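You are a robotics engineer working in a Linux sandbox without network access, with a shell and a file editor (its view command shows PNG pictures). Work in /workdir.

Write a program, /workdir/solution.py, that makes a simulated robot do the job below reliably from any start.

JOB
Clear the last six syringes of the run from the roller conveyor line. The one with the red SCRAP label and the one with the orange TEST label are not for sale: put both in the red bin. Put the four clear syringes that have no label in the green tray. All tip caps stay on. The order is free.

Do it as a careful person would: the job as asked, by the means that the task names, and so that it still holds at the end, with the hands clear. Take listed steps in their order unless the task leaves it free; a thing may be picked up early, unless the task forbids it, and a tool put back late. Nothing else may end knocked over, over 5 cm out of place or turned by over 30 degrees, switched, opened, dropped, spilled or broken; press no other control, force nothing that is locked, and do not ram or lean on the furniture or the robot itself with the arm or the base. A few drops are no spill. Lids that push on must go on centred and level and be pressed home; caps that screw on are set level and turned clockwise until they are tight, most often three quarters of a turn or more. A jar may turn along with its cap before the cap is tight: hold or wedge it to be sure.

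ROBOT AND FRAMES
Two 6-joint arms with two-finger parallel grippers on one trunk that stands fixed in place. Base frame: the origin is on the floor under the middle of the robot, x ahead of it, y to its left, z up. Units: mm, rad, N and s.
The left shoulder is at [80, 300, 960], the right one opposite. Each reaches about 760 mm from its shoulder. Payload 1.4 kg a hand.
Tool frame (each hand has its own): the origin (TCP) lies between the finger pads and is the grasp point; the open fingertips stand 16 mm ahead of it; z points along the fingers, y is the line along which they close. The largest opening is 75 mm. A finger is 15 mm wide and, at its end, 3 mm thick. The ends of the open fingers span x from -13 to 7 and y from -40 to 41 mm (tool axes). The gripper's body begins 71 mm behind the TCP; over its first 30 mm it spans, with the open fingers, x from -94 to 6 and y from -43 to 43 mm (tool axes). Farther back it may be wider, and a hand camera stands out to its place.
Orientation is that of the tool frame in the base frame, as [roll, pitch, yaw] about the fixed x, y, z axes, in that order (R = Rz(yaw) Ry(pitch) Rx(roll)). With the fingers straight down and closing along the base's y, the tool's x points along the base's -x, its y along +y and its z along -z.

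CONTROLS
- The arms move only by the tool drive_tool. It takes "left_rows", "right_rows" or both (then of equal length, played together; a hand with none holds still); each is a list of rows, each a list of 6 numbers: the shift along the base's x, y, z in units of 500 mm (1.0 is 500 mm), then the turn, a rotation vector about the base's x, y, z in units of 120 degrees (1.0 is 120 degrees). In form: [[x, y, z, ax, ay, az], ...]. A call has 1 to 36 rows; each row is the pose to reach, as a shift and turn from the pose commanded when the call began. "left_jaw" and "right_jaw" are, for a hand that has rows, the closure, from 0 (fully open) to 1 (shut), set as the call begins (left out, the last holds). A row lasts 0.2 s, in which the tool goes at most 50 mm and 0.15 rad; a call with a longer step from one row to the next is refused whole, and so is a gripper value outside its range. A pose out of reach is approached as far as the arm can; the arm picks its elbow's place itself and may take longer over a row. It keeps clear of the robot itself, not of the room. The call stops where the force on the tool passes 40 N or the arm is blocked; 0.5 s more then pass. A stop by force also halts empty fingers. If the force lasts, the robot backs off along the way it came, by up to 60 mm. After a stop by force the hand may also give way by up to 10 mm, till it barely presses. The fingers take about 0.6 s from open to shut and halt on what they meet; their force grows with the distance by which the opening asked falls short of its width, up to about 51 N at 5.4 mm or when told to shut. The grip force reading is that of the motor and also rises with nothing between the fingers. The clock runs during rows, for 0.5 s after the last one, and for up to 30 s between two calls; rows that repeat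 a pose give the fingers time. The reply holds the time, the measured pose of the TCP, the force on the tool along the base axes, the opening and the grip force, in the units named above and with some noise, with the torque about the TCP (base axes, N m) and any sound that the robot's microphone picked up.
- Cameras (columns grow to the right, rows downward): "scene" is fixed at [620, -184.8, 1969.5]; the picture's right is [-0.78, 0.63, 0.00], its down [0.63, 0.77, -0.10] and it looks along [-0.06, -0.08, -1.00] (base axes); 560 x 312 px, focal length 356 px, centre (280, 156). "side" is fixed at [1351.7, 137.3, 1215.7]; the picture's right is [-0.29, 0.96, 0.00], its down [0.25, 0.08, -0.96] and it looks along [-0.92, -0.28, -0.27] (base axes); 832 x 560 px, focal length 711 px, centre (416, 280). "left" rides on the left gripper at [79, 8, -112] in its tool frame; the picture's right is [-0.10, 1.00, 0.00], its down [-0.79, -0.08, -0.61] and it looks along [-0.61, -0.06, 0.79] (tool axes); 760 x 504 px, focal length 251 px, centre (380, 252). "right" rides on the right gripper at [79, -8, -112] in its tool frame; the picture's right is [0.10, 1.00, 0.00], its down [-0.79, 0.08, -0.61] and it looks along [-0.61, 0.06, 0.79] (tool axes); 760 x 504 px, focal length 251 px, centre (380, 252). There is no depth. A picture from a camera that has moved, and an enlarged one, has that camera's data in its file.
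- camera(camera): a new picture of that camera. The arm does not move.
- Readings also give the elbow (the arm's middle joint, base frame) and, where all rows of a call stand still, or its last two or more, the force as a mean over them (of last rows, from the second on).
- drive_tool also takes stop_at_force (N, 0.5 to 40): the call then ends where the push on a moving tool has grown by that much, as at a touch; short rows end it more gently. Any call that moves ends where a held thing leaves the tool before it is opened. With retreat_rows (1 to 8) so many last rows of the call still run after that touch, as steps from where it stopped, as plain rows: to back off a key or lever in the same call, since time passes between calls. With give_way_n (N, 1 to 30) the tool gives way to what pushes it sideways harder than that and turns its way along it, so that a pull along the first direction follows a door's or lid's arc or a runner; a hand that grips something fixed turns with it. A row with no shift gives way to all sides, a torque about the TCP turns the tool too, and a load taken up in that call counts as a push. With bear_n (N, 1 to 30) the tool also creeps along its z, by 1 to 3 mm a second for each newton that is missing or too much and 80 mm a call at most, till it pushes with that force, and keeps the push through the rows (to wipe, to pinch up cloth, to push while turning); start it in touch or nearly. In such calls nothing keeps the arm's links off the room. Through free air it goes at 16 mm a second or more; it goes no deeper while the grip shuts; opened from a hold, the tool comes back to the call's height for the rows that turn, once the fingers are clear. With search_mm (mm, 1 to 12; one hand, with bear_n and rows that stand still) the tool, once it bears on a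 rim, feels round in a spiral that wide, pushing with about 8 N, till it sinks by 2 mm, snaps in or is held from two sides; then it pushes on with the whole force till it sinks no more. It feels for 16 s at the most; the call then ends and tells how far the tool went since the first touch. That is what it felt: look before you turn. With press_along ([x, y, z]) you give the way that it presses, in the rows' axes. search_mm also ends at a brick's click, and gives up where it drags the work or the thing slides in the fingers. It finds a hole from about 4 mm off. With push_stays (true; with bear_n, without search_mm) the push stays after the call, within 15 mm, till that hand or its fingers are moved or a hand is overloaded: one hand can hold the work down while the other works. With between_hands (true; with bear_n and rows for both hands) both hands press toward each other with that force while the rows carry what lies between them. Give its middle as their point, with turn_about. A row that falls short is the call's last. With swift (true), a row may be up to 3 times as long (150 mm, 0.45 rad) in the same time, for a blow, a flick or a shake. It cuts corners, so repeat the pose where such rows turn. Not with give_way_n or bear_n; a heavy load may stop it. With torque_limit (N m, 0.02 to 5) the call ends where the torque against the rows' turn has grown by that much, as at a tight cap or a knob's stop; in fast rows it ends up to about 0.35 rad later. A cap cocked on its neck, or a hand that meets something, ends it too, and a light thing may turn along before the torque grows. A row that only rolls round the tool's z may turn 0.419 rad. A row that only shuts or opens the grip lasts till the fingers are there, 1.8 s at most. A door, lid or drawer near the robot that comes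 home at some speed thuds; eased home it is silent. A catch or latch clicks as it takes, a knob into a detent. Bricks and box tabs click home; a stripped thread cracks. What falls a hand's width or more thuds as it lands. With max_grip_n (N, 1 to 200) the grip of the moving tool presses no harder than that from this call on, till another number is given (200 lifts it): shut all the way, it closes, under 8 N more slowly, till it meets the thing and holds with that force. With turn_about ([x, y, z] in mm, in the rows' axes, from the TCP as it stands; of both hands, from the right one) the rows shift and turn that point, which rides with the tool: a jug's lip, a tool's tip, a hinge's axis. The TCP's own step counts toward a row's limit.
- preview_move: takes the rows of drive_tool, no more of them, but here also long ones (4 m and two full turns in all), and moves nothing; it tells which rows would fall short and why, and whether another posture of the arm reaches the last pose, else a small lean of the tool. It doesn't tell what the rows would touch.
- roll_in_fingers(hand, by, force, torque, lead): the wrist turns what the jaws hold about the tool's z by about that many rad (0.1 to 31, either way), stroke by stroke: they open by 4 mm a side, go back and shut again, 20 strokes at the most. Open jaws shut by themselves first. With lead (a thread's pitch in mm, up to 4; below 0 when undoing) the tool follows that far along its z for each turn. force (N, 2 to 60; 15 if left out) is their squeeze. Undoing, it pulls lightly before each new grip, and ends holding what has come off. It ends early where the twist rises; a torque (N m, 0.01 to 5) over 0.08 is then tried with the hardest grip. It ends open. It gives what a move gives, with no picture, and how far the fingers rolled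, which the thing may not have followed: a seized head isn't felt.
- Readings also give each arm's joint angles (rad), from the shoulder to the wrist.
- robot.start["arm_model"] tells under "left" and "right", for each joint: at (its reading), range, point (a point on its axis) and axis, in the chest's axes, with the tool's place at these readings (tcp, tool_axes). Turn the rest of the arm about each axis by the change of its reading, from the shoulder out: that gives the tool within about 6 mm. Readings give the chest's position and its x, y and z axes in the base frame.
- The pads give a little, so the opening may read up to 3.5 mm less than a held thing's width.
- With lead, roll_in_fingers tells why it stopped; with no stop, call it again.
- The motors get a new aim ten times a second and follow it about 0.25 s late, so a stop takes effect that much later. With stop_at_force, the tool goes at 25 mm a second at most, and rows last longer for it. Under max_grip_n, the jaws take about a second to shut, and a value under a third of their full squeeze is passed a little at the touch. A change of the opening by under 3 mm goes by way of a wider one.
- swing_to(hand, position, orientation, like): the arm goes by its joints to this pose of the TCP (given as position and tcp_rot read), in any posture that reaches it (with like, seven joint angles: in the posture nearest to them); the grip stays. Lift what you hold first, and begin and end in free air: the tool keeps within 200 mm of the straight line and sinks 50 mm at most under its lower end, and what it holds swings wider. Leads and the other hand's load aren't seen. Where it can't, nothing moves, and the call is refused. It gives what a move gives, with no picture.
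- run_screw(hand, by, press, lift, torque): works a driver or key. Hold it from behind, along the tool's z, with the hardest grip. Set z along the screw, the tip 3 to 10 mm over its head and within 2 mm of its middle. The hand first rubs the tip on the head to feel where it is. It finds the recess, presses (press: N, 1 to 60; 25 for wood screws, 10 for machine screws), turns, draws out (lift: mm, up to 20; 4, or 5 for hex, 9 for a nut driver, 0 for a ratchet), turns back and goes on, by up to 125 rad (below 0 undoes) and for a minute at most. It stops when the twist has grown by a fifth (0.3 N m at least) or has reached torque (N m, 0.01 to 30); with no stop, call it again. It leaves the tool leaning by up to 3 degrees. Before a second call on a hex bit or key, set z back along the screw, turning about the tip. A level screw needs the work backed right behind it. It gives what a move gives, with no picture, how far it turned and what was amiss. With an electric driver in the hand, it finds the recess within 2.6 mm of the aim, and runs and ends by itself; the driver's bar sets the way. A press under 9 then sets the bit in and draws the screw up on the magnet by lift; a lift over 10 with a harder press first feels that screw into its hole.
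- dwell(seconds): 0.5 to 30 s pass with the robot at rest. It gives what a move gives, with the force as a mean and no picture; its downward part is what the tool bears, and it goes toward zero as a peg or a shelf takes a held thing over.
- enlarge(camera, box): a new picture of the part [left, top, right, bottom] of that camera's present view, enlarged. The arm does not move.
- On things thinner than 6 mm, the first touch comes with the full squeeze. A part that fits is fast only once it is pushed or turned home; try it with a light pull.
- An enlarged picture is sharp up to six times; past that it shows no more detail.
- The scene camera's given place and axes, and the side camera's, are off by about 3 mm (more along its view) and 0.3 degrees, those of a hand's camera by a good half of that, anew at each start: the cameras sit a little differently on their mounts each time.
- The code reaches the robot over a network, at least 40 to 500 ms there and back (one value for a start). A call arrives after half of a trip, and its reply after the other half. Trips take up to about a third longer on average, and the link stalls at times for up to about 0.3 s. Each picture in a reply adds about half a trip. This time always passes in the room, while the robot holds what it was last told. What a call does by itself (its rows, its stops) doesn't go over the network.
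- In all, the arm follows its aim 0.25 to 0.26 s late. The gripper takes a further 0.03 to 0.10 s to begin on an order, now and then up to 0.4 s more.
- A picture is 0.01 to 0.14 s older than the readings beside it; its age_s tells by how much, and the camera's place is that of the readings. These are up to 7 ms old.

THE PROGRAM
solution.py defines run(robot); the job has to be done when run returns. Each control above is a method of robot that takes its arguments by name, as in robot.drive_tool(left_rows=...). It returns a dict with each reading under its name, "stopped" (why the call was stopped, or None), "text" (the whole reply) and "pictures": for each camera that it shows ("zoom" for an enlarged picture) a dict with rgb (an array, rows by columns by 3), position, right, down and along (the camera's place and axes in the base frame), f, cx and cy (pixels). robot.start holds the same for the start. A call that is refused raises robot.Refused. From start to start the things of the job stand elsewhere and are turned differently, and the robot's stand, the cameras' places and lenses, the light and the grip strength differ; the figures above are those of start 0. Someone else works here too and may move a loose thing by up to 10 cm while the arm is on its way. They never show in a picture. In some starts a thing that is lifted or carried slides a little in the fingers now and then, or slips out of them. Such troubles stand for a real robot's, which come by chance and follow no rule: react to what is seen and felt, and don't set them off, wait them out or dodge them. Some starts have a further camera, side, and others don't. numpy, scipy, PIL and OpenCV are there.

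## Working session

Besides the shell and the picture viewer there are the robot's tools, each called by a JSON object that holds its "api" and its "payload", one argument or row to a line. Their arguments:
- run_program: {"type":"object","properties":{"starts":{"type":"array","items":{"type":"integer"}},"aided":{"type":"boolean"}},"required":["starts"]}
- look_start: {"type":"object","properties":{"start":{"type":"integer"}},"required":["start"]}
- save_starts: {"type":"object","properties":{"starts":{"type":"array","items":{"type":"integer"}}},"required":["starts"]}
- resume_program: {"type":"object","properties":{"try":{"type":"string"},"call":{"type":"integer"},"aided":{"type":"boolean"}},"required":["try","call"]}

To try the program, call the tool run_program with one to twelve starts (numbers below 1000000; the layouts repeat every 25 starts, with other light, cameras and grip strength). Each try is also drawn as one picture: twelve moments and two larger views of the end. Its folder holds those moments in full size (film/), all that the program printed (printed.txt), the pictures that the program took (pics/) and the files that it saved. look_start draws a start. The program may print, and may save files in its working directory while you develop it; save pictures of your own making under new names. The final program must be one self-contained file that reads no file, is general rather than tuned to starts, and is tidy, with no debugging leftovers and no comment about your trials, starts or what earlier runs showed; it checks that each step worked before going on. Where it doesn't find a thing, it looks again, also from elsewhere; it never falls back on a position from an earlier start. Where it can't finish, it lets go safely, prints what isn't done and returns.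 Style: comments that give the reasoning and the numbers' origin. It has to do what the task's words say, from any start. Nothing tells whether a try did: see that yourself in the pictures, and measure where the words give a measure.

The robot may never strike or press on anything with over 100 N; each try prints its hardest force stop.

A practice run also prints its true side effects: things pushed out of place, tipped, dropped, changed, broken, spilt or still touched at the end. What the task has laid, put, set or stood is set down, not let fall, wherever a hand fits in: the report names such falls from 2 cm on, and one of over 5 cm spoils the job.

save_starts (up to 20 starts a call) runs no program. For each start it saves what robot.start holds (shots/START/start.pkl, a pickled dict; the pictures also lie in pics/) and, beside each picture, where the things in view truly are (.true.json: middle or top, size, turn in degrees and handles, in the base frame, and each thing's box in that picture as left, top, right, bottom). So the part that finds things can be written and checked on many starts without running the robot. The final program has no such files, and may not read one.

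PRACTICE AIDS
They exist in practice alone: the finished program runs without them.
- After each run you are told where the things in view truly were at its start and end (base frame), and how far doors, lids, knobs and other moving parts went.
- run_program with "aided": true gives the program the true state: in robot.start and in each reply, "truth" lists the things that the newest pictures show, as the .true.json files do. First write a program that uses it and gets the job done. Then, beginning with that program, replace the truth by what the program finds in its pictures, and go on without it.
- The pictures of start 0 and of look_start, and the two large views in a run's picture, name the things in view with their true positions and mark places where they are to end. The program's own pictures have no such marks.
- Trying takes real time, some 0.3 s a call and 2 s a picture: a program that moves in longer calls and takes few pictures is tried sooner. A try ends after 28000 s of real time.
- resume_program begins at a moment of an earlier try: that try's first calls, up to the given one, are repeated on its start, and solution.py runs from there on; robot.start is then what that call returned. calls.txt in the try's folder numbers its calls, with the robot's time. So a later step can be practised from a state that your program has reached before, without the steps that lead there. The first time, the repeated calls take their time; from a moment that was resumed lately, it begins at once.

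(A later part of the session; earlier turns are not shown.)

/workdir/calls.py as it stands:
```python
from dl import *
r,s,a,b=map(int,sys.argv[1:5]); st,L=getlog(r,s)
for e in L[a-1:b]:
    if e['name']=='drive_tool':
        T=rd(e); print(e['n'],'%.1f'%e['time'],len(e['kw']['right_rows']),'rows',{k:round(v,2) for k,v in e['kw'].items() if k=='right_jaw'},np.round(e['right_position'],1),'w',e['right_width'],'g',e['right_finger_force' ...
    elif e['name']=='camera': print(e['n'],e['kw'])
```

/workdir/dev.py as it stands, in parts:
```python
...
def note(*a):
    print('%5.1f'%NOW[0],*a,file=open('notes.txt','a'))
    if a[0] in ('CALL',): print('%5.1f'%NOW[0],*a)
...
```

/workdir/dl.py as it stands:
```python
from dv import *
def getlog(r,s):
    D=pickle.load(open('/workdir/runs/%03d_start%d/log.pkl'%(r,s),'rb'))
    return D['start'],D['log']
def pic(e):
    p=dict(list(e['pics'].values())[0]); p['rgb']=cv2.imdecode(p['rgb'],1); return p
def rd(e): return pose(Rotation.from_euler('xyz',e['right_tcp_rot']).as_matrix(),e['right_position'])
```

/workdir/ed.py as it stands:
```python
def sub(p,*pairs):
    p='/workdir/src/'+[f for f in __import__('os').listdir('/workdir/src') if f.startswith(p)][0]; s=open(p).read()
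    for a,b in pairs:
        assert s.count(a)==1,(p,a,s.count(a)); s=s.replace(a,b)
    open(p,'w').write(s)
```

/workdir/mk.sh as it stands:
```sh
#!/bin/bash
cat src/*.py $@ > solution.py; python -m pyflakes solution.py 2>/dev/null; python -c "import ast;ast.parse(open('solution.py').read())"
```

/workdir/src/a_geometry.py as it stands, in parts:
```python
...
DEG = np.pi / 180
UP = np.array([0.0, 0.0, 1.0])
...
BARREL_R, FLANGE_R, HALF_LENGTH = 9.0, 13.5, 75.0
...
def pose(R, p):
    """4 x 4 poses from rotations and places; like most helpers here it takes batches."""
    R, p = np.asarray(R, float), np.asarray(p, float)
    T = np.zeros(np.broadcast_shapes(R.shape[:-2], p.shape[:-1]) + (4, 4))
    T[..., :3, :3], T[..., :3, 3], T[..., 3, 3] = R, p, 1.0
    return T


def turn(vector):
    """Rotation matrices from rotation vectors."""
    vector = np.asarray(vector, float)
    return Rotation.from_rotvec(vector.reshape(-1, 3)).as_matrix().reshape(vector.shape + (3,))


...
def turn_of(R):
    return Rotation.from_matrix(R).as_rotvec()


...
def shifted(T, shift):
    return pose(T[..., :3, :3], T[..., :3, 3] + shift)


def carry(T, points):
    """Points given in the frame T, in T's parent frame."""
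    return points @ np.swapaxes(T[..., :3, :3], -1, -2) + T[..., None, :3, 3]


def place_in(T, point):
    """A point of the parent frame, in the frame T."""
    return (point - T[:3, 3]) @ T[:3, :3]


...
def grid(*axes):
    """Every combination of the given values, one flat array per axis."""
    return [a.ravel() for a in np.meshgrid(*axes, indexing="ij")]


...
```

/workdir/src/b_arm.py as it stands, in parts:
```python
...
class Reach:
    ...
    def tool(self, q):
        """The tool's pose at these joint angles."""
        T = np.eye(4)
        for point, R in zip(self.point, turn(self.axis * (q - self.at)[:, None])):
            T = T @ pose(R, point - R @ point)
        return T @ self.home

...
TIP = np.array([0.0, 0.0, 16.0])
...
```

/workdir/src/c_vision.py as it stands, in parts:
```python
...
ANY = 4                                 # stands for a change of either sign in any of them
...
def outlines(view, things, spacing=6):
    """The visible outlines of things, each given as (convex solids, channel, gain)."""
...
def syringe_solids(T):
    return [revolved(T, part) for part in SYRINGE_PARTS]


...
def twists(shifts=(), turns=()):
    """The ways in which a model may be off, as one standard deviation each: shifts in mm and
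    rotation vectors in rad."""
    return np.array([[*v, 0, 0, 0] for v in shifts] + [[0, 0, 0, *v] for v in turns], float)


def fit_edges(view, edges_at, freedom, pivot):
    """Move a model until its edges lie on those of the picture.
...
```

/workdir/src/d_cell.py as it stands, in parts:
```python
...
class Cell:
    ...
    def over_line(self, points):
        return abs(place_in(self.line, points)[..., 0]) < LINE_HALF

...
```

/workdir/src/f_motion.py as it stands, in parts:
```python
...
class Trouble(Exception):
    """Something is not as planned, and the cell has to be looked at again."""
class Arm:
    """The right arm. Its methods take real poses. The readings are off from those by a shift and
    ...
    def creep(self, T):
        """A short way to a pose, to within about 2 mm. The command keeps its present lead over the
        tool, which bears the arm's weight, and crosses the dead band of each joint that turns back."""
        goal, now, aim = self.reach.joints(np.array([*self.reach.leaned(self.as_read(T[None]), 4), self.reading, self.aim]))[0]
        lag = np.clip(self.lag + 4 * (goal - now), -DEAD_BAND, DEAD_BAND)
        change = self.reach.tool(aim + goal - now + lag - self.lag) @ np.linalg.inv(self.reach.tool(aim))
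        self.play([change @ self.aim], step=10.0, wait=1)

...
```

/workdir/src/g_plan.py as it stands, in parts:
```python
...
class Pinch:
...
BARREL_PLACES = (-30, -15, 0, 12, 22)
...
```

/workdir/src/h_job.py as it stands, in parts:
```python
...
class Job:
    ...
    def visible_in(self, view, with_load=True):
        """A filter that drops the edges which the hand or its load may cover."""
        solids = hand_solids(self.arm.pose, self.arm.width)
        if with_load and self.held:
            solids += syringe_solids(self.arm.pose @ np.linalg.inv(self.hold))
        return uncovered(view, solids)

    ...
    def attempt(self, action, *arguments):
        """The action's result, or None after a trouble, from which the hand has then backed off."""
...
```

View /workdir/view/a.png

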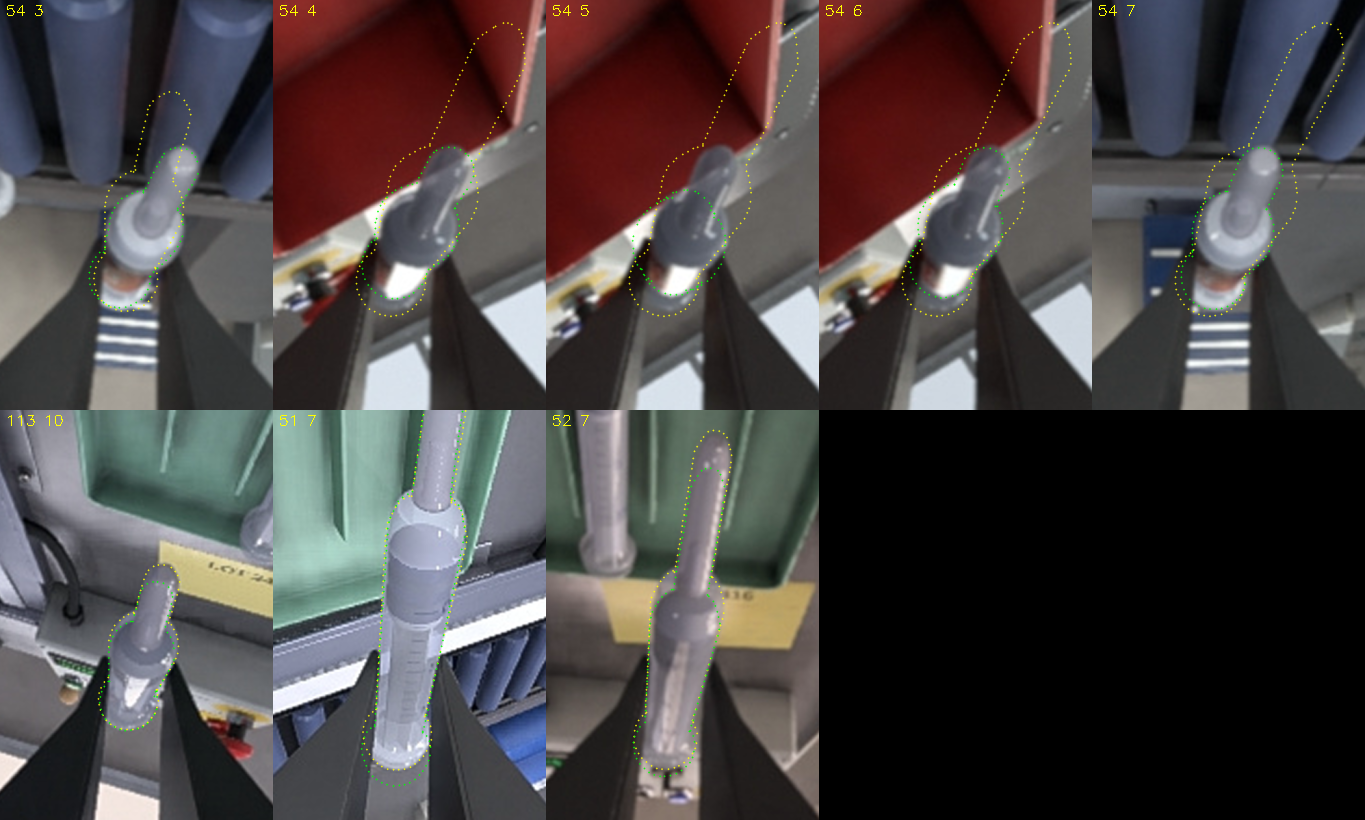

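```bash
cd /workdir; python calls.py 15 100 8 36; sed -n '1,/TROUBLE the syringe is not/p' runs/015_start100/notes.txt | grep -v spot | cut -c1-130; grep -h -c . runs/015_start*/printed.txt; grep -h "down" runs/015_start53/notes.txt | awk '{printf "%s ", $0} NR%5==0 {print ""}' | sed 's/  */ /g'
```

```text
11 17.0 22 rows {'right_jaw': 0.55} [ 690.5 -337.3  954.1] w 34.0 g 0.1 F [-2.8, 0.3, 0.6]   
12 {'camera': 'right'}
13 19.4 3 rows {} [ 692.9 -335.7  942.8] w 34.0 g 0.0 F [-16.8, -1.1, -2.7]   
14 21.0 3 rows {} [ 691.8 -334.9  927.2] w 34.0 g 0.1 F [-11.1, -0.2, -2.3]   
15 {'camera': 'right'}
16 23.0 2 rows {} [ 693.1 -333.7  915.3] w 34.0 g 0.0 F [5.7, 0.8, 1.9]   
17 24.5 3 rows {} [ 693.9 -336.   914.7] w 34.2 g 0.4 F [6.7, 1.0, 5.6]   
18 27.0 5 rows {'right_jaw': 1.0} [ 694.6 -337.3  913.3] w 16.3 g 26.4 F [-4.6, 0.6, -0.3]   
19 29.9 10 rows {} [ 693.7 -336.8  964.7] w 16.3 g 26.5 F [-7.5, -0.4, -2.5]   
20 {'camera': 'right'}
21 37.1 26 rows {} [552.2  24.  994.5] w 16.3 g 26.8 F [-10.8, -5.9, -4.2]   
22 {'camera': 'right'}
23 39.6 4 rows {} [551.4  26.8 995.2] w 16.3 g 26.6 F [2.0, 0.8, 2.8]   
24 41.2 3 rows {} [552.8  27.3 985.1] w 16.3 g 26.2 F [-1.4, 0.1, 0.8]   
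25 {'camera': 'right'}
26 43.3 2 rows {} [552.7  24.7 966.9] w 16.3 g 26.6 F [7.3, 4.0, 0.5]   
27 44.7 2 rows {} [554.3  26.9 969.3] w 16.3 g 26.9 F [4.2, 2.5, -0.3]   
28 46.0 2 rows {} [553.2  27.4 986. ] w 16.3 g 26.4 F [-3.3, -1.9, -1.8]   
29 50.8 19 rows {} [ 619.4 -424.9  964. ] w 16.0 g 30.2 F [-1.4, 1.0, -0.8]   
30 52.9 13 rows {} [ 558.1 -487.2  962.2] w 0.2 g 20.4 F [-5.5, 1.2, -0.6] stopped in row 6 (right hand): the held thing left the tool; the commanded pose is now the measured one  
31 55.0 5 rows {'right_jaw': 0.67} [ 558.4 -486.7  962.3] w 25.1 g 0.1 F [-1.2, 0.3, 0.1]   
32 56.5 3 rows {} [ 557.8 -486.   978.5] w 25.1 g 0.0 F [-1.4, 0.3, -2.4]   
33 61.3 19 rows {} [ 242.2 -193.3 1025.7] w 25.1 g 0.1 F [0.4, 0.4, -2.6]   
34 {'camera': 'scene'}
  0.0  fit 0 find_mount 0.97 0.95 [-0.  -2.2  1.8] [0. 0. 0.]
  3.2  fit - find_box 0.82 0.68
  3.2  fit - find_box 0.91 0.86
  3.2  fit - find_line 0.72 0.71
  3.2  fit - find_line 0.71 0.69
  3.2  fit - find_line 0.70 0.67
  3.2 survey 6 [(682.0, -95.0, 25), (570.0, 38.0, 45)]
  3.2 chose 22 -45 yaw 0 roll -12 cost 52
  3.2 --- [ 715. -357.  890.] True 18.0
  3.2 chose 22 -45 yaw 0 roll -12 cost 52
 17.0  fit 1 sight* 0.93 0.68 [-0.4  4.3  6.8] [ 2.1 -2.6 -0.9]
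 17.0  fit 2 sight_syringe* 0.79 0.22 [ 0.8 -0.7  0. ] [0. 0. 0.]
 17.0  fit 3 sight_syringe* 0.44 0.30 [ 0.5 -0.3  0. ] [0. 0. 0.]
 17.0 grasp [-41. -45. -12.] 29.0 22.0
 21.0  fit 4 sight* 0.88 0.47 [ 0.6  0.6 -0.2] [-0.   0.1 -0.1]
 21.0  fit 5 sight_syringe* 0.84 0.30 [-0.  0.  0.] [0. 0. 0.]
 24.5 pressed [ 0.2 -1.3  4.2]
 27.0 shut 16.3 [ 0.9 -2.6  2.8]
 29.9 load 0.98/48 0.98/48 [ 0.6 -0.  -0.1] [ 0.  -0.2 -0. ]
 29.9 release 6 [0.  0.  4.5] [ 13. -46.  -1.] 73.0
 37.1  fit 6 sight* 0.82 0.50 [-1.2  2.1  1.8] [-0.1  0.8  0.4]
 37.1 load 0.96/47 0.96/46 [ 0.8 -0.  -0.1] [ 0.  -0.2  0.1]
 37.1 release 6 [ 0.  -0.   4.5] [ 12. -46.  -1.] 69.0
 41.2  fit 7 sight* 0.87 0.62 [ 1.6 -2.   0. ] [-0.1 -0.  -0.2]
 41.2 load 0.94/46 0.96/46 [ 0.4 -0.   0. ] [ 0.  -0.1  0.1]
 41.2 release 6 [0.  0.  4.5] [ 12. -46.  -1.] 69.0
 43.3 down [-1.2 -1.  -6.6]
 44.7 down [0.4 1.2 7.5]
 44.7 TROUBLE something is in the way of the syringe
 46.0 release 4 [0. 0. 2.] [ -0. -46. -13.] 167.0
 52.9 CALL 30 stopped in row 6 (right hand): the held thing left the tool; the commanded pose is now the measured one e
 52.9 TROUBLE a move was stopped (stopped in row 6 (right hand): the held thing left the tool; the commanded pose is now the measu
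 61.3  fit - find_box 0.82 0.68
 61.3  fit - find_box 0.91 0.87
 61.3 survey 6 [(682.0, -95.0, 25), (570.0, 38.0, 45)]
 61.3 chose 22 -45 yaw 0 roll 0 cost 12
 61.3 --- [ 673. -405.  890.] False 18.0
 61.3 chose 22 -45 yaw 0 roll 0 cost 12
 73.6  fit 8 sight* 0.92 0.46 [-0.3 -1.  -1.5] [-0.1 -0.  -0.2]
 73.6  fit 9 sight_syringe* 0.86 0.28 [ 0.3 -0.3  0. ] [0. 0. 0.]
 73.6  fit 10 sight_syringe* 0.41 0.30 [-2.6  2.5  0. ] [0. 0. 0.]
 73.6 grasp [-37. -45.  -0.] 29.0 30.0
 77.2  fit 11 sight* 0.85 0.65 [ 0.1 -0.  -0.1] [ 0.1  0.  -0.1]
 77.2  fit 12 sight_syringe* 0.91 0.72 [ 0.2 -0.3  0. ] [0. 0. 0.]
 80.7 pressed [ 1.8 -0.3  1.2]
 83.3 shut 16.8 [ 1.2 -0.9  1.5]
 85.4 load 0.93/42 0.93/41 [ 0.1 -0.1  0. ] [-0.  -0.1  0.2]
 85.4 release 9 [0.  0.  7.1] [  6. -46.  -1.] 40.0
 90.3  fit 13 sight* 0.92 0.78 [-2.4  4.4  4.5] [-0.1 -0.1  0.9]
 90.3 load 0.96/43 0.98/41 [ 0.2 -0.  -0.1] [-0.  -0.2 -0. ]
 90.3 release 9 [0. 0. 7.] [  6. -46.  -1.] 40.0
 94.0  fit 14 sight* 0.87 0.74 [ 0.6 -0.1  1. ] [0.1 0.1 0.1]
 94.0 load 0.95/41 0.98/41 [ 0.1 -0.   0.1] [-0.  -0.1 -0.2]
 94.0 release 9 [0.  0.  7.2] [  6. -46.  -1.] 39.0
 96.4 down [0.9 0.4 4.3]
 98.1 down [-0.4 -0.8  1.7]
100.2 opened 24.8
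107.1  fit - find_box 0.82 0.67
107.1  fit - find_box 0.92 0.87
107.1 survey 6 [(682.0, -94.0, 25), (570.0, 38.0, 45)]
107.1 chose 22 -45 yaw 0 roll 0 cost 9
107.1 --- [ 629. -450.  890.] False 18.0
107.1 chose 22 -45 yaw 0 roll 0 cost 9
118.7  fit 15 sight* 0.92 0.60 [-0.9  0.2 -0.1] [-0.1  0.1  0.1]
118.7  fit 16 sight_syringe* 0.85 0.28 [ 0.5 -0.5  0. ] [0. 0. 0.]
118.7  fit 17 sight_syringe* 0.39 0.28 [-2.3  2.2  0. ] [0. 0. 0.]
118.7 grasp [-31. -45.  -0.] 29.0 72.0
122.1  fit 18 sight* 0.93 0.49 [-0.1 -0.2 -0.1] [-0.  0.  0.]
122.1  fit 19 sight_syringe* 0.89 0.29 [ 0.3 -0.3  0. ] [0. 0. 0.]
126.0 pressed [ 2.  -1.   0.1]
128.5 shut 17.0 [ 2.4 -2.2 -0. ]
130.6 load 1.00/42 1.00/42 [ 1.7 -0.1 -0.5] [-0.  -0.5  0.3]
130.6 release 11 [0. 0. 8.] [  8. -47.  -0.] 34.0
135.2  fit 20 sight* 0.98 0.85 [-0.6 -0.  -0.8] [-0.6 -0.1 -0.2]
135.2 load 0.88/38 0.88/38 [ 0.6 -0.  -0.2] [-0.  -0.2 -0. ]
135.2 release 10 [0.  0.  7.9] [  8. -47.  -0.] 34.0
139.1  fit 21 sight* 0.87 0.42 [ 1.2  0.5 -0.1] [-0.2  0.3  0. ]
139.1 load 0.98/40 1.00/41 [ 0. -0. -0.] [-0.  -0.1 -0. ]
139.1 release 12 [0.  0.  7.9] [  8. -47.  -0.] 32.0
141.3 down [-1.3 -0.7 -4.5]
142.6 down [0.8 0.4 4.4]
144.2 down [-0.6 -0.9 -4.3]
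146.5 opened 24.8
153.7  fit - find_box 0.79 0.68
153.7  fit - find_box 0.94 0.88
153.7 survey 6 [(681.0, -92.0, 25), (570.0, 38.0, 45)]
153.7 chose 0 -45 yaw 0 roll 0 cost 5
153.7 --- [ 612. -479.  890.] True 18.0
153.7 chose 0 -45 yaw 0 roll 0 cost 5
167.3  fit 22 sight* 0.97 0.64 [-0.5 -0.4  1. ] [-0.1 -0.   0. ]
167.3  fit 23 sight_syringe* 0.92 0.50 [ 0. -0.  0.] [0. 0. 0.]
167.3  fit 24 sight_syringe* 0.35 0.23 [-9.2  9.2  0. ] [0. 0. 0.]
167.3 grasp [-27. -45.  -0.] 7.0 68.0
170.7  fit 25 sight* 0.92 0.63 [ 0.2 -0.2  0.1] [-0.  -0.   0.1]
170.7  fit 26 sight_syringe* 0.94 0.60 [ 0.7 -0.7  0. ] [0. 0. 0.]
174.7 pressed [ 2.6 -1.3  0.3]
177.2 shut 17.1 [ 2.4 -2.2 -0.4]
179.2 load 0.95/62 0.97/62 [ 1.7 -0.  -0.7] [-0.  -0.2 -0. ]
179.2 release 12 [0.  0.  4.5] [  7. -46.  12.] 51.0
185.3  fit 27 sight* 0.80 0.48 [-0.8  2.8 -0.6] [ 0.4 -0.3  0. ]
185.3 load 0.94/59 0.91/59 [-0.4 -0.  -0. ] [ 0.   0.3 -0.1]
185.3 release 12 [ 0.  -0.   4.5] [  7. -46.  12.] 51.0
188.9  fit 28 sight* 0.83 0.50 [ 1.  -1.8  0.8] [-0.1 -0.1 -0.2]
188.9 load 0.97/63 0.98/64 [ 0.5  0.  -0.1] [-0.  -0.4  0. ]
188.9 release 11 [0.  0.  4.5] [  7. -46.  12.] 52.0
191.2 down [-0.6 -0.6 -4. ]
192.5 down [-0.4  0.2  4.4]
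194.4 down [ 1.2 -0.5  2.7]
195.9 down [-0.8  0.9  0.4]
197.5 down [-0.5 -0.2 -2.8]
198.8 down [1.3 1.2 1.3]
201.2 opened 24.6
209.1  fit - find_box 0.79 0.68
209.1  fit - find_box 0.92 0.86
209.1 survey 6 [(681.0, -92.0, 25), (570.0, 38.0, 45)]
209.1 chose 22 -45 yaw 0 roll 0 cost 9
209.1 --- [ 584. -496.  890.] False 18.0
209.1 chose 22 -45 yaw 0 roll 0 cost 9
221.3  fit 29 sight* 0.96 0.64 [-0.1  0.7 -0.5] [ 0.1  0.1 -0.1]
221.3  fit 30 sight_syringe* 0.85 0.31 [ 0.2 -0.3  0. ] [0. 0. 0.]
221.3  fit 31 sight_syringe* 0.39 0.26 [-2.6  2.5  0. ] [0. 0. 0.]
221.3 grasp [-26. -45.  -0.] 29.0 108.0
224.8  fit 32 sight* 0.92 0.63 [-0.1 -0.2 -0. ] [0.  0.1 0.1]
224.8  fit 33 sight_syringe* 0.91 0.63 [ 0.4 -0.3  0. ] [0. 0. 0.]
228.6 pressed [ 1.2 -1.3  0.1]
231.4 shut 16.9 [ 2.2 -2.1  0.1]
233.4 load 0.98/42 1.00/43 [ 1.  -0.1 -0.4] [-0.  -0.5  0.2]
233.4 release 13 [ 0.   0.  10.9] [ 10. -47.  11.] 34.0
239.8  fit 34 sight* 0.97 0.94 [-0.1  0.7 -0.1] [ 0.1 -0.3 -0.1]
239.8 load 0.86/38 0.54/32 [ 0.6  0.1 -0.1] [ 0.   0.  -0.3]
239.8 release 13 [ 0.   0.  10.8] [ 11. -47.  11.] 34.0
243.2  fit 35 sight* 0.86 0.70 [ 0.8 -2.7  0.7] [-0.1  0.1 -0.1]
243.2 load 0.82/36 0.67/39 [-0.2 -0.1  0. ] [-0.  -0.1  0.3]
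243.2 release 13 [ 0.   0.  10.9] [ 10. -47.  11.] 34.0
245.3 down [-0.2  0.4 -3.4]
246.8 down [ 0.   0.8 -0.2]
248.3 down [-1.1 -1.1 -0.5]
250.5 opened 24.8
257.1  fit - find_box 0.77 0.67
257.1  fit - find_box 0.92 0.88
257.1 survey 6 [(681.0, -92.0, 25), (570.0, 38.0, 45)]
257.1 chose 0 -45 yaw 0 roll 0 cost 5
257.1 --- [ 536. -538.  890.] True 18.0
257.1 chose 0 -45 yaw 0 roll 0 cost 5
270.0  fit 36 sight* 0.95 0.58 [-0.6 -0.8  1. ] [-0.2  0.1  0.1]
270.0  fit 37 sight_syringe* 0.75 0.20 [ 0.3 -0.3  0. ] [0. 0. 0.]
270.0  fit 38 sight_syringe* 0.36 0.21 [-2.8  2.8  0. ] [0. 0. 0.]
270.0 grasp [-18. -45.  -0.] 7.0 122.0
273.4  fit 39 sight* 0.97 0.66 [-0.6  0.2 -0.1] [-0.   0.1  0.1]
273.4  fit 40 sight_syringe* 0.84 0.69 [ 0.8 -0.7  0. ] [0. 0. 0.]
277.4 pressed [ 0.4 -2.5  0. ]
279.9 shut 16.9 [ 2.  -2.9 -0.3]
281.8 load 1.00/61 0.98/62 [ 0.9 -0.  -0.4] [ 0.  -0.3  0.1]
281.8 release 12 [ 0.  -0.   8.3] [  4. -47. -13.] 56.0
290.0  fit 41 sight* 0.71 0.47 [-1.3  1.6  1.3] [-0.2  0.5  0.6]
290.0 load 0.94/60 0.47/43 [-0.1  0.  -0.2] [-0.   0.  -0.1]
290.0 release 13 [0.  0.  8.1] [  4. -47. -13.] 54.0
293.8  fit 42 sight* 0.78 0.50 [-0.5 -0.5  1.1] [ 0.  -0.3 -0.1]
293.8 load 0.98/63 0.98/62 [ 0.3 -0.  -0. ] [ 0.  -0.2  0. ]
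293.8 release 13 [0.  0.  8.2] [  4. -47. -13.] 55.0
296.1 down [0.3 0.2 6.1]
298.0 down [-0.9 -0.2 -1.5]
299.5 down [-0.2 -0.4  1.6]
301.1 down [ 0.  -0.   4.2]
302.6 down [-0.2 -0.4 -1.9]
304.2 down [-0.1  1.7  1.8]
306.3 opened 25.0
313.7  fit - find_box 0.77 0.67
313.7  fit - find_box 0.92 0.86
313.7 survey 6 [(681.0, -92.0, 25), (570.0, 38.0, 45)]
313.7 chose 58 -45 yaw 0 roll -18 cost 100
313.7 --- [ 763. -316.  890.] False 7.5
313.7 chose 58 -45 yaw 0 roll -18 cost 100
326.4  fit 43 sight* 0.95 0.70 [2.5 2.3 1.5] [ 0.8 -0.3  0.3]
326.4  fit 44 sight_syringe* 0.91 0.46 [ 0.5 -0.6  0. ] [0. 0. 0.]
326.4  fit 45 sight_syringe* 0.39 0.28 [-3.7  3.7  0. ] [0. 0. 0.]
326.4 grasp [-47. -45. -18.] 65.0 8.0
334.2  fit 46 sight* 0.90 0.54 [1.6 0.8 1.4] [ 0.  -0.  -0.1]
334.2  fit 47 sight_syringe* 0.98 0.83 [ 1.2 -1.1  0. ] [0. 0. 0.]
338.8 pressed [-1.2 -1.2 -4.6]
341.2 shut 5.6 [ 0.7 -1.2 -6.1]
343.3 release 10 [0.  0.  7.9] [ -1. -45.   0.] 148.0
350.2  fit 48 sight* 0.95 0.67 [-4.4 -3.9 -0.1] [-0.4  1.1  0.1]
352.5 down [-0.3  0.4  0.3]
354.2 down [-0.2 -0.2 -4. ]
355.6 down [ 0.4 -0.6  3.4]
357.2 down [-0.9  0.8 -0.3]
359.4 opened 24.8
366.5  fit - find_box 0.75 0.67
366.5  fit - find_box 0.92 0.88
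366.5 survey 6 [(681.0, -92.0, 25), (570.0, 38.0, 45)]
366.5 chose 12 -45 yaw 0 roll 0 cost 7
366.5 --- [ 430. -656.  890.] False 18.0
366.5 chose 12 -45 yaw 0 roll 0 cost 7
379.1  fit 49 sight* 0.98 0.64 [-1.  -0.3 -0.1] [-0.1 -0.1 -0.3]
379.1  fit 50 sight_syringe* 0.86 0.22 [ 0.6 -0.6  0. ] [0. 0. 0.]
379.1  fit 51 sight_syringe* 0.43 0.33 [ 17.5 -17.4   0. ] [0. 0. 0.]
379.1 grasp [ -1. -45.  -0.] 19.0 158.0
382.6  fit 52 sight* 0.94 0.68 [-0.8 -0.3 -0.2] [0.1 0.1 0. ]
382.6  fit 53 sight_syringe* 0.88 0.27 [ 0.2 -0.2  0. ] [0. 0. 0.]
386.3 pressed [ 3.  -2.4  0.5]
388.8 shut 16.9 [ 3.6 -2.3 -0.3]
390.8 load 0.98/51 0.98/51 [ 1.3 -0.  -0.3] [-0.   0.2 -0.1]
390.8 release 28 [ 0.   0.  16.3] [  2. -46.  -6.] 24.0
399.2  fit 54 sight* 0.83 0.55 [-1.8  3.1 -1. ] [ 0.3 -0.3  0.5]
399.2 load 0.87/45 0.87/47 [-0.1 -0.  -0. ] [-0.  0. -0.]
399.2 release 27 [ 0.   0.  16.3] [  2. -46.  -6.] 26.0
403.0  fit 55 sight* 0.70 0.50 [ 1.4 -0.2 -0.2] [ 0.   0.2 -0.1]
403.0 load 0.92/49 0.87/46 [-0.4  0.   0.2] [-0.   0.4 -0.1]
403.0 release 30 [ 0.   0.  16.3] [  2. -46.   0.] 23.0
405.2 down [-1.5 -0.3 -5.7]
406.7 down [-0.7 -1.2 -5.7]
408.1 down [0.2 0.7 4.4]
410.2 opened 25.0
420.1  fit - find_box 0.75 0.69
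420.1  fit - find_box 0.92 0.87
420.1 survey 6 [(681.0, -92.0, 25), (570.0, 38.0, 45)]
5
2
2
2
3
5
 34.0 down [-0.7 -0.6 -1.3] 35.2 down [ 0.4 1.9 -0.6] 36.4 down [ 1. -0.5 2.3] 37.7 down [-1.4 0.5 -3.9] 38.9 down [1.9 0.2 7.5] 
 61.4 down [0.4 0.8 1.7] 62.6 down [-1.1 -0.7 -0.4] 64.0 down [ 0.5 -0.1 3.3] 65.2 down [ 0. 0.1 -0.1] 66.5 down [-0.1 -1. -1.8] 
 67.7 down [0.1 0.4 1.8] 102.8 down [ 0.9 -0.2 0.2] 104.0 down [-0.8 0.9 -0.3] 105.2 down [-0.9 -1.2 -3.4] 141.6 down [-1.5 2. -2.8] 
142.8 down [ 0. -0.5 2.5] 178.3 down [-0.3 -0.5 2.4] 179.5 down [0.7 0.1 1.7] 217.0 down [-1.6 -0.3 -2.8] 218.0 down [1.2 0.4 3.8] 
219.1 down [-0.1 -0.2 -2.5] 256.5 down [1.8 1.3 3.1] 257.7 down [-1. -1. -3.7] 258.8 down [ 0.2 -0.1 -3.5] 260.0 down [-0.2 1.5 4.3] 
261.2 down [ 0.2 -0.9 2.8] 262.4 down [-0.1 0.6 1.1] 263.5 down [ 0.2 -0.5 0.3] 
```

```bash
cd /workdir; cat > t_lead.py <<'EOF'
from dl import *
for a in sys.argv[1:]:
    r,s=map(int,a.split(':')); st,L=getlog(r,s); aim=rd(st); out=[]
    for e in L:
        if e['name']!='drive_tool': 
            continue
        row=np.array(e['kw']['right_rows'][-1]); new=pose(turn(row[3:]*120*DEG)@aim[:3,:3],aim[:3,3]+500*row[:3])
        T=rd(e); d=new[:3,3]-aim[:3,3]
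        if 14<e['right_width']<19 and len(e['kw']['right_rows'])<=4 and 'right_jaw' not in e['kw']: out.append('%5.1f(%4.1f %4.1f %5.1f)'%(d[2],*(T[:3,3]-new[:3,3])))
        elif out:
            print(s,' '.join(out)); out=[]
        aim=T if e['stopped'] or 'out of reach' in e['text'] else new
EOF
python t_lead.py 15:53 15:100 15:52
```

```text
53  -1.8(-0.2 -2.7   9.0) -12.2(-0.4 -3.0   8.1)   2.3(-1.7 -2.5  -7.9) -10.7(-0.8 -1.7  -8.6) -13.7(-0.6 -0.2  -4.0) -21.2(-1.3 -0.9  -1.0) -11.0( 0.6  0.4   9.4)
53  -1.3(-1.2  1.3  -4.1)  -1.4(-0.2  1.6 -10.6) -12.6(-0.7  3.6  -9.2) -17.3(-1.9  2.8  -6.5) -22.6(-0.7  1.4   7.2) -15.9(-0.3  0.8   7.2) -12.5(-0.4  0.8   5.3) -10.8(-0.0  0.5   7.2)
53  -2.2(-1.0  1.6   2.9)
53 -52.2(-1.3 -2.1   6.8) -10.0(-1.1 -2.6   8.0) -10.4( 0.3 -0.6   7.9) -10.7(-0.5  0.1   7.8) -10.0(-1.0  0.7   4.4)
53 -53.9(-0.3 -0.8   3.1) -17.1( 0.4 -0.8   6.3)   2.1(-2.2  2.3 -11.1) -10.5(-2.1  1.8  -7.3)
53 -37.9(-2.2 -1.6   1.8) -10.1(-1.8 -2.2   1.5)  -4.5(-2.3 -0.0  -2.5) -10.7(-1.9 -0.8  -3.7)
53 -48.3(-0.5 -1.4   7.0) -10.0(-0.0 -1.8   8.3)   3.8(-2.5 -0.7  -8.3)  -7.0(-1.4 -0.8  -4.5) -13.7(-1.5  0.8  -7.0)
53  -3.3(-1.7 -0.4  -1.3)   1.8(-2.1  0.9  -8.4) -11.6(-0.5  2.3  -5.3) -14.6(-1.5  2.4  -9.2) -16.0(-0.8  0.1  -4.6) -12.2(-0.9  1.6   3.8) -15.9(-1.0  3.1   6.6) -14.4(-0.5  1.6   7.7) -12.8(-0.6  3.3   8.0)
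100   0.4(-0.7 -0.6   3.1) -13.2(-1.3  1.2   6.2)   2.9(-2.4  1.5 -14.9)  -4.8(-1.4  1.7  -7.7)  11.3(-1.1  0.5  -2.3)
100 -50.5( 3.2 -1.0   7.2)   5.7( 1.1 -1.2 -14.5) -16.7( 1.2  1.4  -4.8) -25.6( 1.7  0.9   6.3)
100 -52.7( 0.8 -0.4   7.7) -10.0( 1.5  0.7   7.3) -10.9( 0.6  1.3   3.3)  -5.9( 1.8  0.4   7.0) -16.2( 1.6  0.6   3.5)
100  -2.1( 0.5  1.2   3.0)  -5.9( 0.2  1.4  -6.1)  -7.2(-0.8  2.6 -15.1)  -8.8(-0.5  1.6 -10.6)
100 -15.5( 1.2  1.2   8.0) -13.2( 0.1  2.4   5.2)  -9.7( 2.3  3.0   6.4)
100  -4.6(-2.3  2.9   3.5)
100 -45.6(-0.1  0.6   2.0)  -3.0( 0.4  1.2  -3.2)  -2.0(-0.1  2.8 -13.2)  -6.4(-0.2  4.1 -12.9) -14.6(-0.9  2.4  -7.9)
100   0.1( 4.2  0.4   5.9)   5.9( 2.4 -0.6 -16.3) -12.6( 2.3  0.5  -9.6)
100 -10.8( 1.1  0.9   4.3) -13.8( 1.3  1.0   8.5) -16.4( 1.5  0.7   6.5) -10.7( 2.0  1.6   8.7)
100 -49.4( 0.0 -0.7   5.4)  -7.4( 1.5 -0.0   6.3) -15.6( 2.3  1.6   7.0)  13.2(-1.2  0.3 -16.3)  -4.4(-0.4 -0.1 -11.9)
52  -6.8(-1.3 -0.2   3.7) -12.4(-0.8 -0.4   6.9)   1.5(-1.4  1.1  -7.7) -10.6(-1.8  0.3  -6.1) -21.0(-0.7  1.3   4.6) -19.3(-0.9  0.3   4.7)  -7.7(-0.5  0.8   7.3) -14.3(-1.7  1.4   3.0)  -7.5(-0.1  0.3   6.4)
52 -59.5( 0.7 -0.2   5.6) -18.8(-0.3  0.7   5.9)  -9.4(-1.3  2.4   4.6)  -3.4( 0.7 -0.5   2.5)
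52 -49.4(-0.3 -1.5  -1.1) -10.0(-1.3 -0.5  -2.5) -25.4( 0.3  0.7   8.0) -10.1(-0.1  0.3   6.3)
52 -48.7(-1.2 -0.3  -7.4) -10.0(-1.3 -0.1  -7.5) -23.8( 0.1  0.1   8.0) -12.9( 0.0  0.7   6.8)
52 -48.7( 0.2 -3.2   3.8) -18.9( 0.1 -2.0   7.4) -10.1( 0.2 -1.1   5.5)  -8.0(-0.2 -1.3   3.9)
52  -2.2(-0.6 -0.2   0.1)  -8.0(-0.5 -0.3   1.8) -11.6(-1.0 -0.3  -7.8)  -2.2(-0.4 -0.6  -6.8) -20.5(-0.8 -0.5   1.0) -15.4(-0.6  1.2   6.7) -14.1( 0.5 -1.2   6.7) -11.5(-0.7  0.8   6.2) -11.3( 0.5  0.7   7.5)
```

```bash
cd /workdir; cat t_plan.py ed.py; cat x_cap.py; time python t_plan.py 0 4 13 23 2>&1 | cut -c1-200
```

```text
from dv import *
import dv
class R: pass
N=[]
dv.note=lambda *a:N.append(a)
for s in map(int,sys.argv[1:] or range(25)):
    r=R(); r.start=TR.start(s); arm=Arm(r); W=true_world(TR.things(s)); c=Cell(); c.line=W['line']; c.boxes={TRAY:W['tray'],BIN:W['bin']}
    c.syringes=[Syringe(S,n!='syringe') for S,n in W['syr']]; out=[]; t=time.time()
    for y in sorted(c.syringes,key=lambda y:-y.pose[0,3]):
        H=choose_grasp(arm,c,y,IN_VALLEY)
        if H is None: H=choose_grasp(arm,c,y,BY_CAP); out.append("CAP %s s%.0f"%(N[-1][1:],arm.reach.slack(y.pose@H))); continue
        T=y.pose@H; n=N[-1]; c.syringes.remove(y)
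        H0=pinches(np.array([np.pi*(H[0,0]<0)]),np.array([n[1]]),np.array([n[2]*DEG]),1.5)[0]
        cost,TT,sp=releases(arm,c,y.box,H0[None])[0]; b=arm.angles(TT)
        drop=(TT@np.linalg.inv(H0))[2,3]-sp[2,3]
        out.append('%s p%3.0f y%2d r%3.0f a%3.0f s%2.0f>r%3.0f d%2.0f s%2.0f'%('B' if y.labelled else 'T',n[2],n[4],n[6],n[1],min(99,arm.reach.slack(T)),b[2]/DEG,drop,min(99,arm.reach.slack(TT)))+('!' if not np.isfinite(cost) else ''))
        y.pose=sp; c.syringes.append(y)
    print('%2d'%s,'|'.join(out),'%.0fs'%(time.time()-t))
def sub(p,*pairs):
    p='/workdir/src/'+[f for f in __import__('os').listdir('/workdir/src') if f.startswith(p)][0]; s=open(p).read()
    for a,b in pairs:
        assert s.count(a)==1,(p,a,s.count(a)); s=s.replace(a,b)
    open(p,'w').write(s)
_next=Job.next_pick; DONE=[0]
def next_pick(s):
    DONE[0]+=1
    if DONE[0]>3: return None
    far=max(s.cell.syringes,key=lambda y:y.pose[0,3]*s.cell.over_line(y.pose[:3,3]))
    s.expect_error_of(LINE)
    return far,BY_CAP
Job.next_pick=next_pick
 0 CAP (52, -45, 'yaw', 0, 'roll', -22, 'cost 97') s12|B p-45 y 0 r-12 a 22 s15>r  0 d 4 s59|T p-45 y 0 r  0 a 22 s24>r -0 d 8 s28|T p-45 y 0 r  0 a 22 s66>r 18 d13 s32|T p-45 y 0 r  0 a 22 s99>r -6 d
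 4 T p-45 y 0 r  0 a-15 s38>r  0 d 8 s74|B p-45 y 0 r  0 a  0 s99>r-24 d28 s29|T p-38 y 0 r  0 a-15 s99>r  0 d 8 s56|T p-30 y 0 r  0 a  0 s99>r  0 d10 s43|T p-38 y 0 r  0 a  0 s99>r  0 d10 s44|B p-38 
13 CAP (52, -45, 'yaw', 0, 'roll', -22, 'cost 96') s13|B p-45 y 0 r-12 a 22 s15>r 18 d32 s48|T p-45 y 0 r  0 a 22 s24>r  0 d 8 s40|T p-45 y 0 r  0 a  0 s50>r  0 d11 s36|T p-45 y 0 r  0 a 12 s95>r 12 d
23 T p-45 y 0 r -7 a  0 s23>r-18 d14 s72|B p-45 y 0 r  0 a-15 s52>r 36 d25 s33|T p-22 y 0 r  0 a  0 s61>r-24 d14 s39|T p-22 y 0 r  0 a-15 s96>r-36 d15 s52|T p  0 y 0 r  0 a-15 s54>r 36 d17 s31|B p -7 
real	0m5.665s
user	0m5.599s
sys	0m0.281s
```

```bash
cd /workdir; python - <<'EOF'
from ed import sub
sub('g',("IN_VALLEY = Pinch(BARREL_PLACES, 2 * BARREL_R, 34.0, 1.5, 7.0, 12.5)","IN_VALLEY = Pinch(BARREL_PLACES, 2 * BARREL_R, 34.0, 1.5, 7.0, 7.5)"))
sub('h',('''        tool, visible = self.arm.pose, self.visible_in(view, with_load=False)
        T = tool @ np.linalg.inv(self.hold)
        freedom = twists([8 * T[:3, 0], 2 * T[:3, 2], 0.7 * tool[:3, 1]], [6 * DEG * tool[:3, 1], 4 * DEG * T[:3, 2]])
        close, wide = (fit_edges(view, lambda move: visible(outlines(view, [(syringe_solids(move @ T), ANY, 3.5)], 3)),
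                                 share * freedom, carry(tool, TIP[None])[0]) for share in (0.25, 1))
        # Seen almost end on, a slide and a swivel look alike; a big change needs better evidence.
        fit = wide if wide.support > close.support + 0.05 and wide.matches > close.matches else close
        note('load', '%.2f/%d %.2f/%d' % (close.support, close.matches, wide.support, wide.matches), place_in(T, (fit.move @ T)[:3, 3]).round(1), (turn_of(fit.move[:3, :3]) @ T[:3, :3] / DEG).round(1))
        if fit.support < 0.6:
            raise Trouble("the syringe sits askew in the fingers")
        self.hold = np.linalg.inv(fit.move @ T) @ tool
''','''        tool, visible = self.arm.pose, self.visible_in(view, with_load=False)
        believed, pinched = tool @ np.linalg.inv(self.hold), carry(tool, TIP[None])[0]
        along, across, upward = believed[:3, 0], tool[:3, 1], believed[:3, 2]
        freedom = twists([2 * along, 0.7 * upward, 0.2 * across], [1.5 * DEG * across, DEG * upward])

        def fit_from(slide, swivel, yaw):
            R = turn((swivel * across + yaw * upward) * DEG)
            T = pose(R, pinched - R @ pinched) @ shifted(believed, slide * along)
            fit = fit_edges(view, lambda move: visible(outlines(view, [(syringe_solids(move @ T), ANY, 3.5)], 3)),
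                            freedom, pinched)
            # Seen almost end on, many poses look alike; a big change needs better evidence.
            return fit.support - 0.1 * any((slide, swivel, yaw)) - 0.003 * np.hypot(slide, swivel), fit.move @ T

        support, T = fit_from(0, 0, 0)
        first = support
        if support < 0.75:
            starts = grid(np.arange(-18, 19, 9), np.arange(-18, 19, 6), [-4, 0, 4])
            support, T = max(map(fit_from, *starts), key=lambda pair: pair[0])
        note('load', '%.2f %.2f' % (first, support), place_in(believed, T[:3, 3]).round(1), (turn_of(believed[:3, :3].T @ T[:3, :3]) / DEG).round(1))
        if support < 0.6:
            raise Trouble("the syringe sits askew in the fingers")
        self.hold = np.linalg.inv(T) @ tool
'''),
('''            arm.creep(shifted(release, height * UP))
            note("down", (arm.pose[:3, 3] - release[:3, 3] - height * UP).round(1))
            if arm.pose[2, 3] > release[2, 3] + height + 7:
                self.cell.blocked''','''            # A joint that merely sticks comes along at the second attempt.
            for _ in range(2):
                arm.creep(shifted(release, height * UP))
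                note("down", (arm.pose[:3, 3] - release[:3, 3] - height * UP).round(1))
                if arm.pose[2, 3] < release[2, 3] + height + 6:
                    break
            else:
                self.cell.blocked'''))
EOF
sed -i 's/out.append("CAP %s s%.0f"%(N\[-1\]\[1:\],arm.reach.slack(y.pose@H))); continue/out.append("CAP r%d"%N[-1][6]); y.pose=free_valleys(c,arm.reach.foot)[0][free_valleys(c,arm.reach.foot)[1].argmin()]; H=choose_grasp(arm,c,y,IN_VALLEY)/; s/ p%3.0f y%2d r%3.0f a%3.0f s%2.0f>r%3.0f d%2.0f s%2.0f/%.0f,%.0s r%.0f a%.0f s%.0f>r%.0f d%.0f s%.0f/' t_plan.py; python t_plan.py 2>&1 | awk -F'|' '{printf "%s", substr($1,1,2); for(i=1;i<=NF;i++) if ($i ~ /B-?[0-9]|CAP/) printf " | %s", $i; print ""}' | cut -c1-170
```

```text
 0 |  0 CAP r-22 | CAP r-5 | B-45, r0 a12 s99>r6 d5 s57 | B-45, r0 a12 s99>r-6 d11 s56 2s
 1 | B-45, r0 a0 s99>r-6 d4 s73 | B-38, r0 a0 s97>r18 d4 s47 2s
 2 | B-30, r0 a0 s99>r-18 d4 s79 | B-38, r0 a-15 s87>r6 d4 s76 3s
 3 | B-38, r0 a0 s85>r-12 d4 s64 | B-38, r0 a0 s97>r18 d4 s61 2s
 4 | B-45, r0 a0 s99>r-24 d28 s29 | B-38, r0 a0 s97>r-36 d37 s25 1s
 5 | B-45, r0 a0 s99>r-6 d4 s73 | B-38, r0 a0 s97>r18 d4 s47 2s
 6 | B-30, r0 a0 s99>r-18 d4 s65 | B-38, r0 a0 s82>r6 d4 s83 2s
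 7 | B-30, r0 a0 s99>r-12 d4 s71 | B-30, r0 a0 s99>r-0 d4 s68 2s
 8 | B-45, r0 a0 s99>r-6 d4 s73 | B-38, r0 a0 s97>r18 d4 s47 1s
 9 | B-30, r0 a0 s49>r30 d9 s54 | B-7, r0 a-15 s82>r-24 d16 s47 3s
10 | B-45, r0 a0 s99>r-6 d4 s81 | B-38, r0 a0 s97>r18 d4 s50 2s
11 | B-22, r0 a-15 s59>r24 d4 s91 | B-15, r0 a-15 s99>r12 d4 s72 4s
12 | B-45, r0 a0 s99>r-6 d4 s74 | B-38, r0 a0 s97>r18 d4 s47 1s
13 | 13 CAP r-22 | CAP r-5 | B-22, r0 a0 s45>r30 d8 s49 | B-22, r0 a12 s32>r24 d22 s45 3s
14 | B-38, r0 a0 s84>r30 d10 s54 | B-7, r0 a-15 s90>r-24 d16 s41 3s
15 | B-30, r0 a0 s99>r-18 d4 s76 | B-38, r0 a-15 s87>r6 d4 s78 2s
16 | B-30, r0 a0 s99>r-12 d4 s84 | B-30, r0 a0 s99>r-0 d4 s79 3s
17 | B-45, r0 a0 s99>r-6 d4 s73 | B-38, r0 a0 s97>r18 d4 s47 2s
18 | B-45, r0 a0 s99>r-6 d4 s74 | B-38, r0 a0 s97>r18 d4 s47 2s
19 | B-38, r0 a0 s85>r-12 d4 s63 | B-38, r0 a0 s97>r12 d4 s64 2s
20 | B-45, r0 a0 s99>r-6 d4 s73 | B-38, r0 a0 s97>r18 d4 s47 2s
21 | B-45, r0 a0 s99>r-12 d4 s58 | B-38, r0 a0 s97>r-24 d15 s43 1s
22 | B-30, r0 a0 s68>r30 d5 s55 | B-7, r0 a-15 s90>r-24 d16 s46 3s
23 | B-45, r0 a-15 s52>r36 d25 s33 | B-7, r0 a-15 s84>r-36 d33 s40 2s
24 | B-38, r0 a0 s84>r-18 d4 s64 | B-38, r0 a0 s97>r-12 d4 s66 2s
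```

```bash
cd /workdir; cat > x_drop.py <<'EOF'

# ---- development only: open the fingers at a random moment of a carry
_play=Arm.play; _carry=Job.carry_to; DROP=dict(on=False,n=0); RND=np.random.default_rng()
def carry_to(s,goal,cell):
    DROP['on']=DROP['n']<5 and RND.random()<0.6
    try: _carry(s,goal,cell)
    finally: DROP['on']=False
def play(s,aims,step=25.0,wait=0,**o):
    if DROP['on'] and len(aims)>4 and (RND.random()<0.35 or not JOB[0].cell.over_line(aims[-1][:3,3]) or not JOB[0].cell.over_line(aims[0][:3,3])):
        k=int(RND.integers(1,len(aims)-1)); DROP['on']=False; DROP['n']+=1
        _play(s,aims[:k],step); note('CALL drop',s.pose[:3,3].round())
        _play(s,aims[k:k+4],step,right_jaw=0.6); _play(s,[s.aim],wait=3,right_jaw=1.0); raise Trouble('dev drop')
    _play(s,aims,step,wait,**o)
Arm.play=play; Job.carry_to=carry_to
EOF
./mk.sh dev.py x_drop.py
```

```text
(no output)
```

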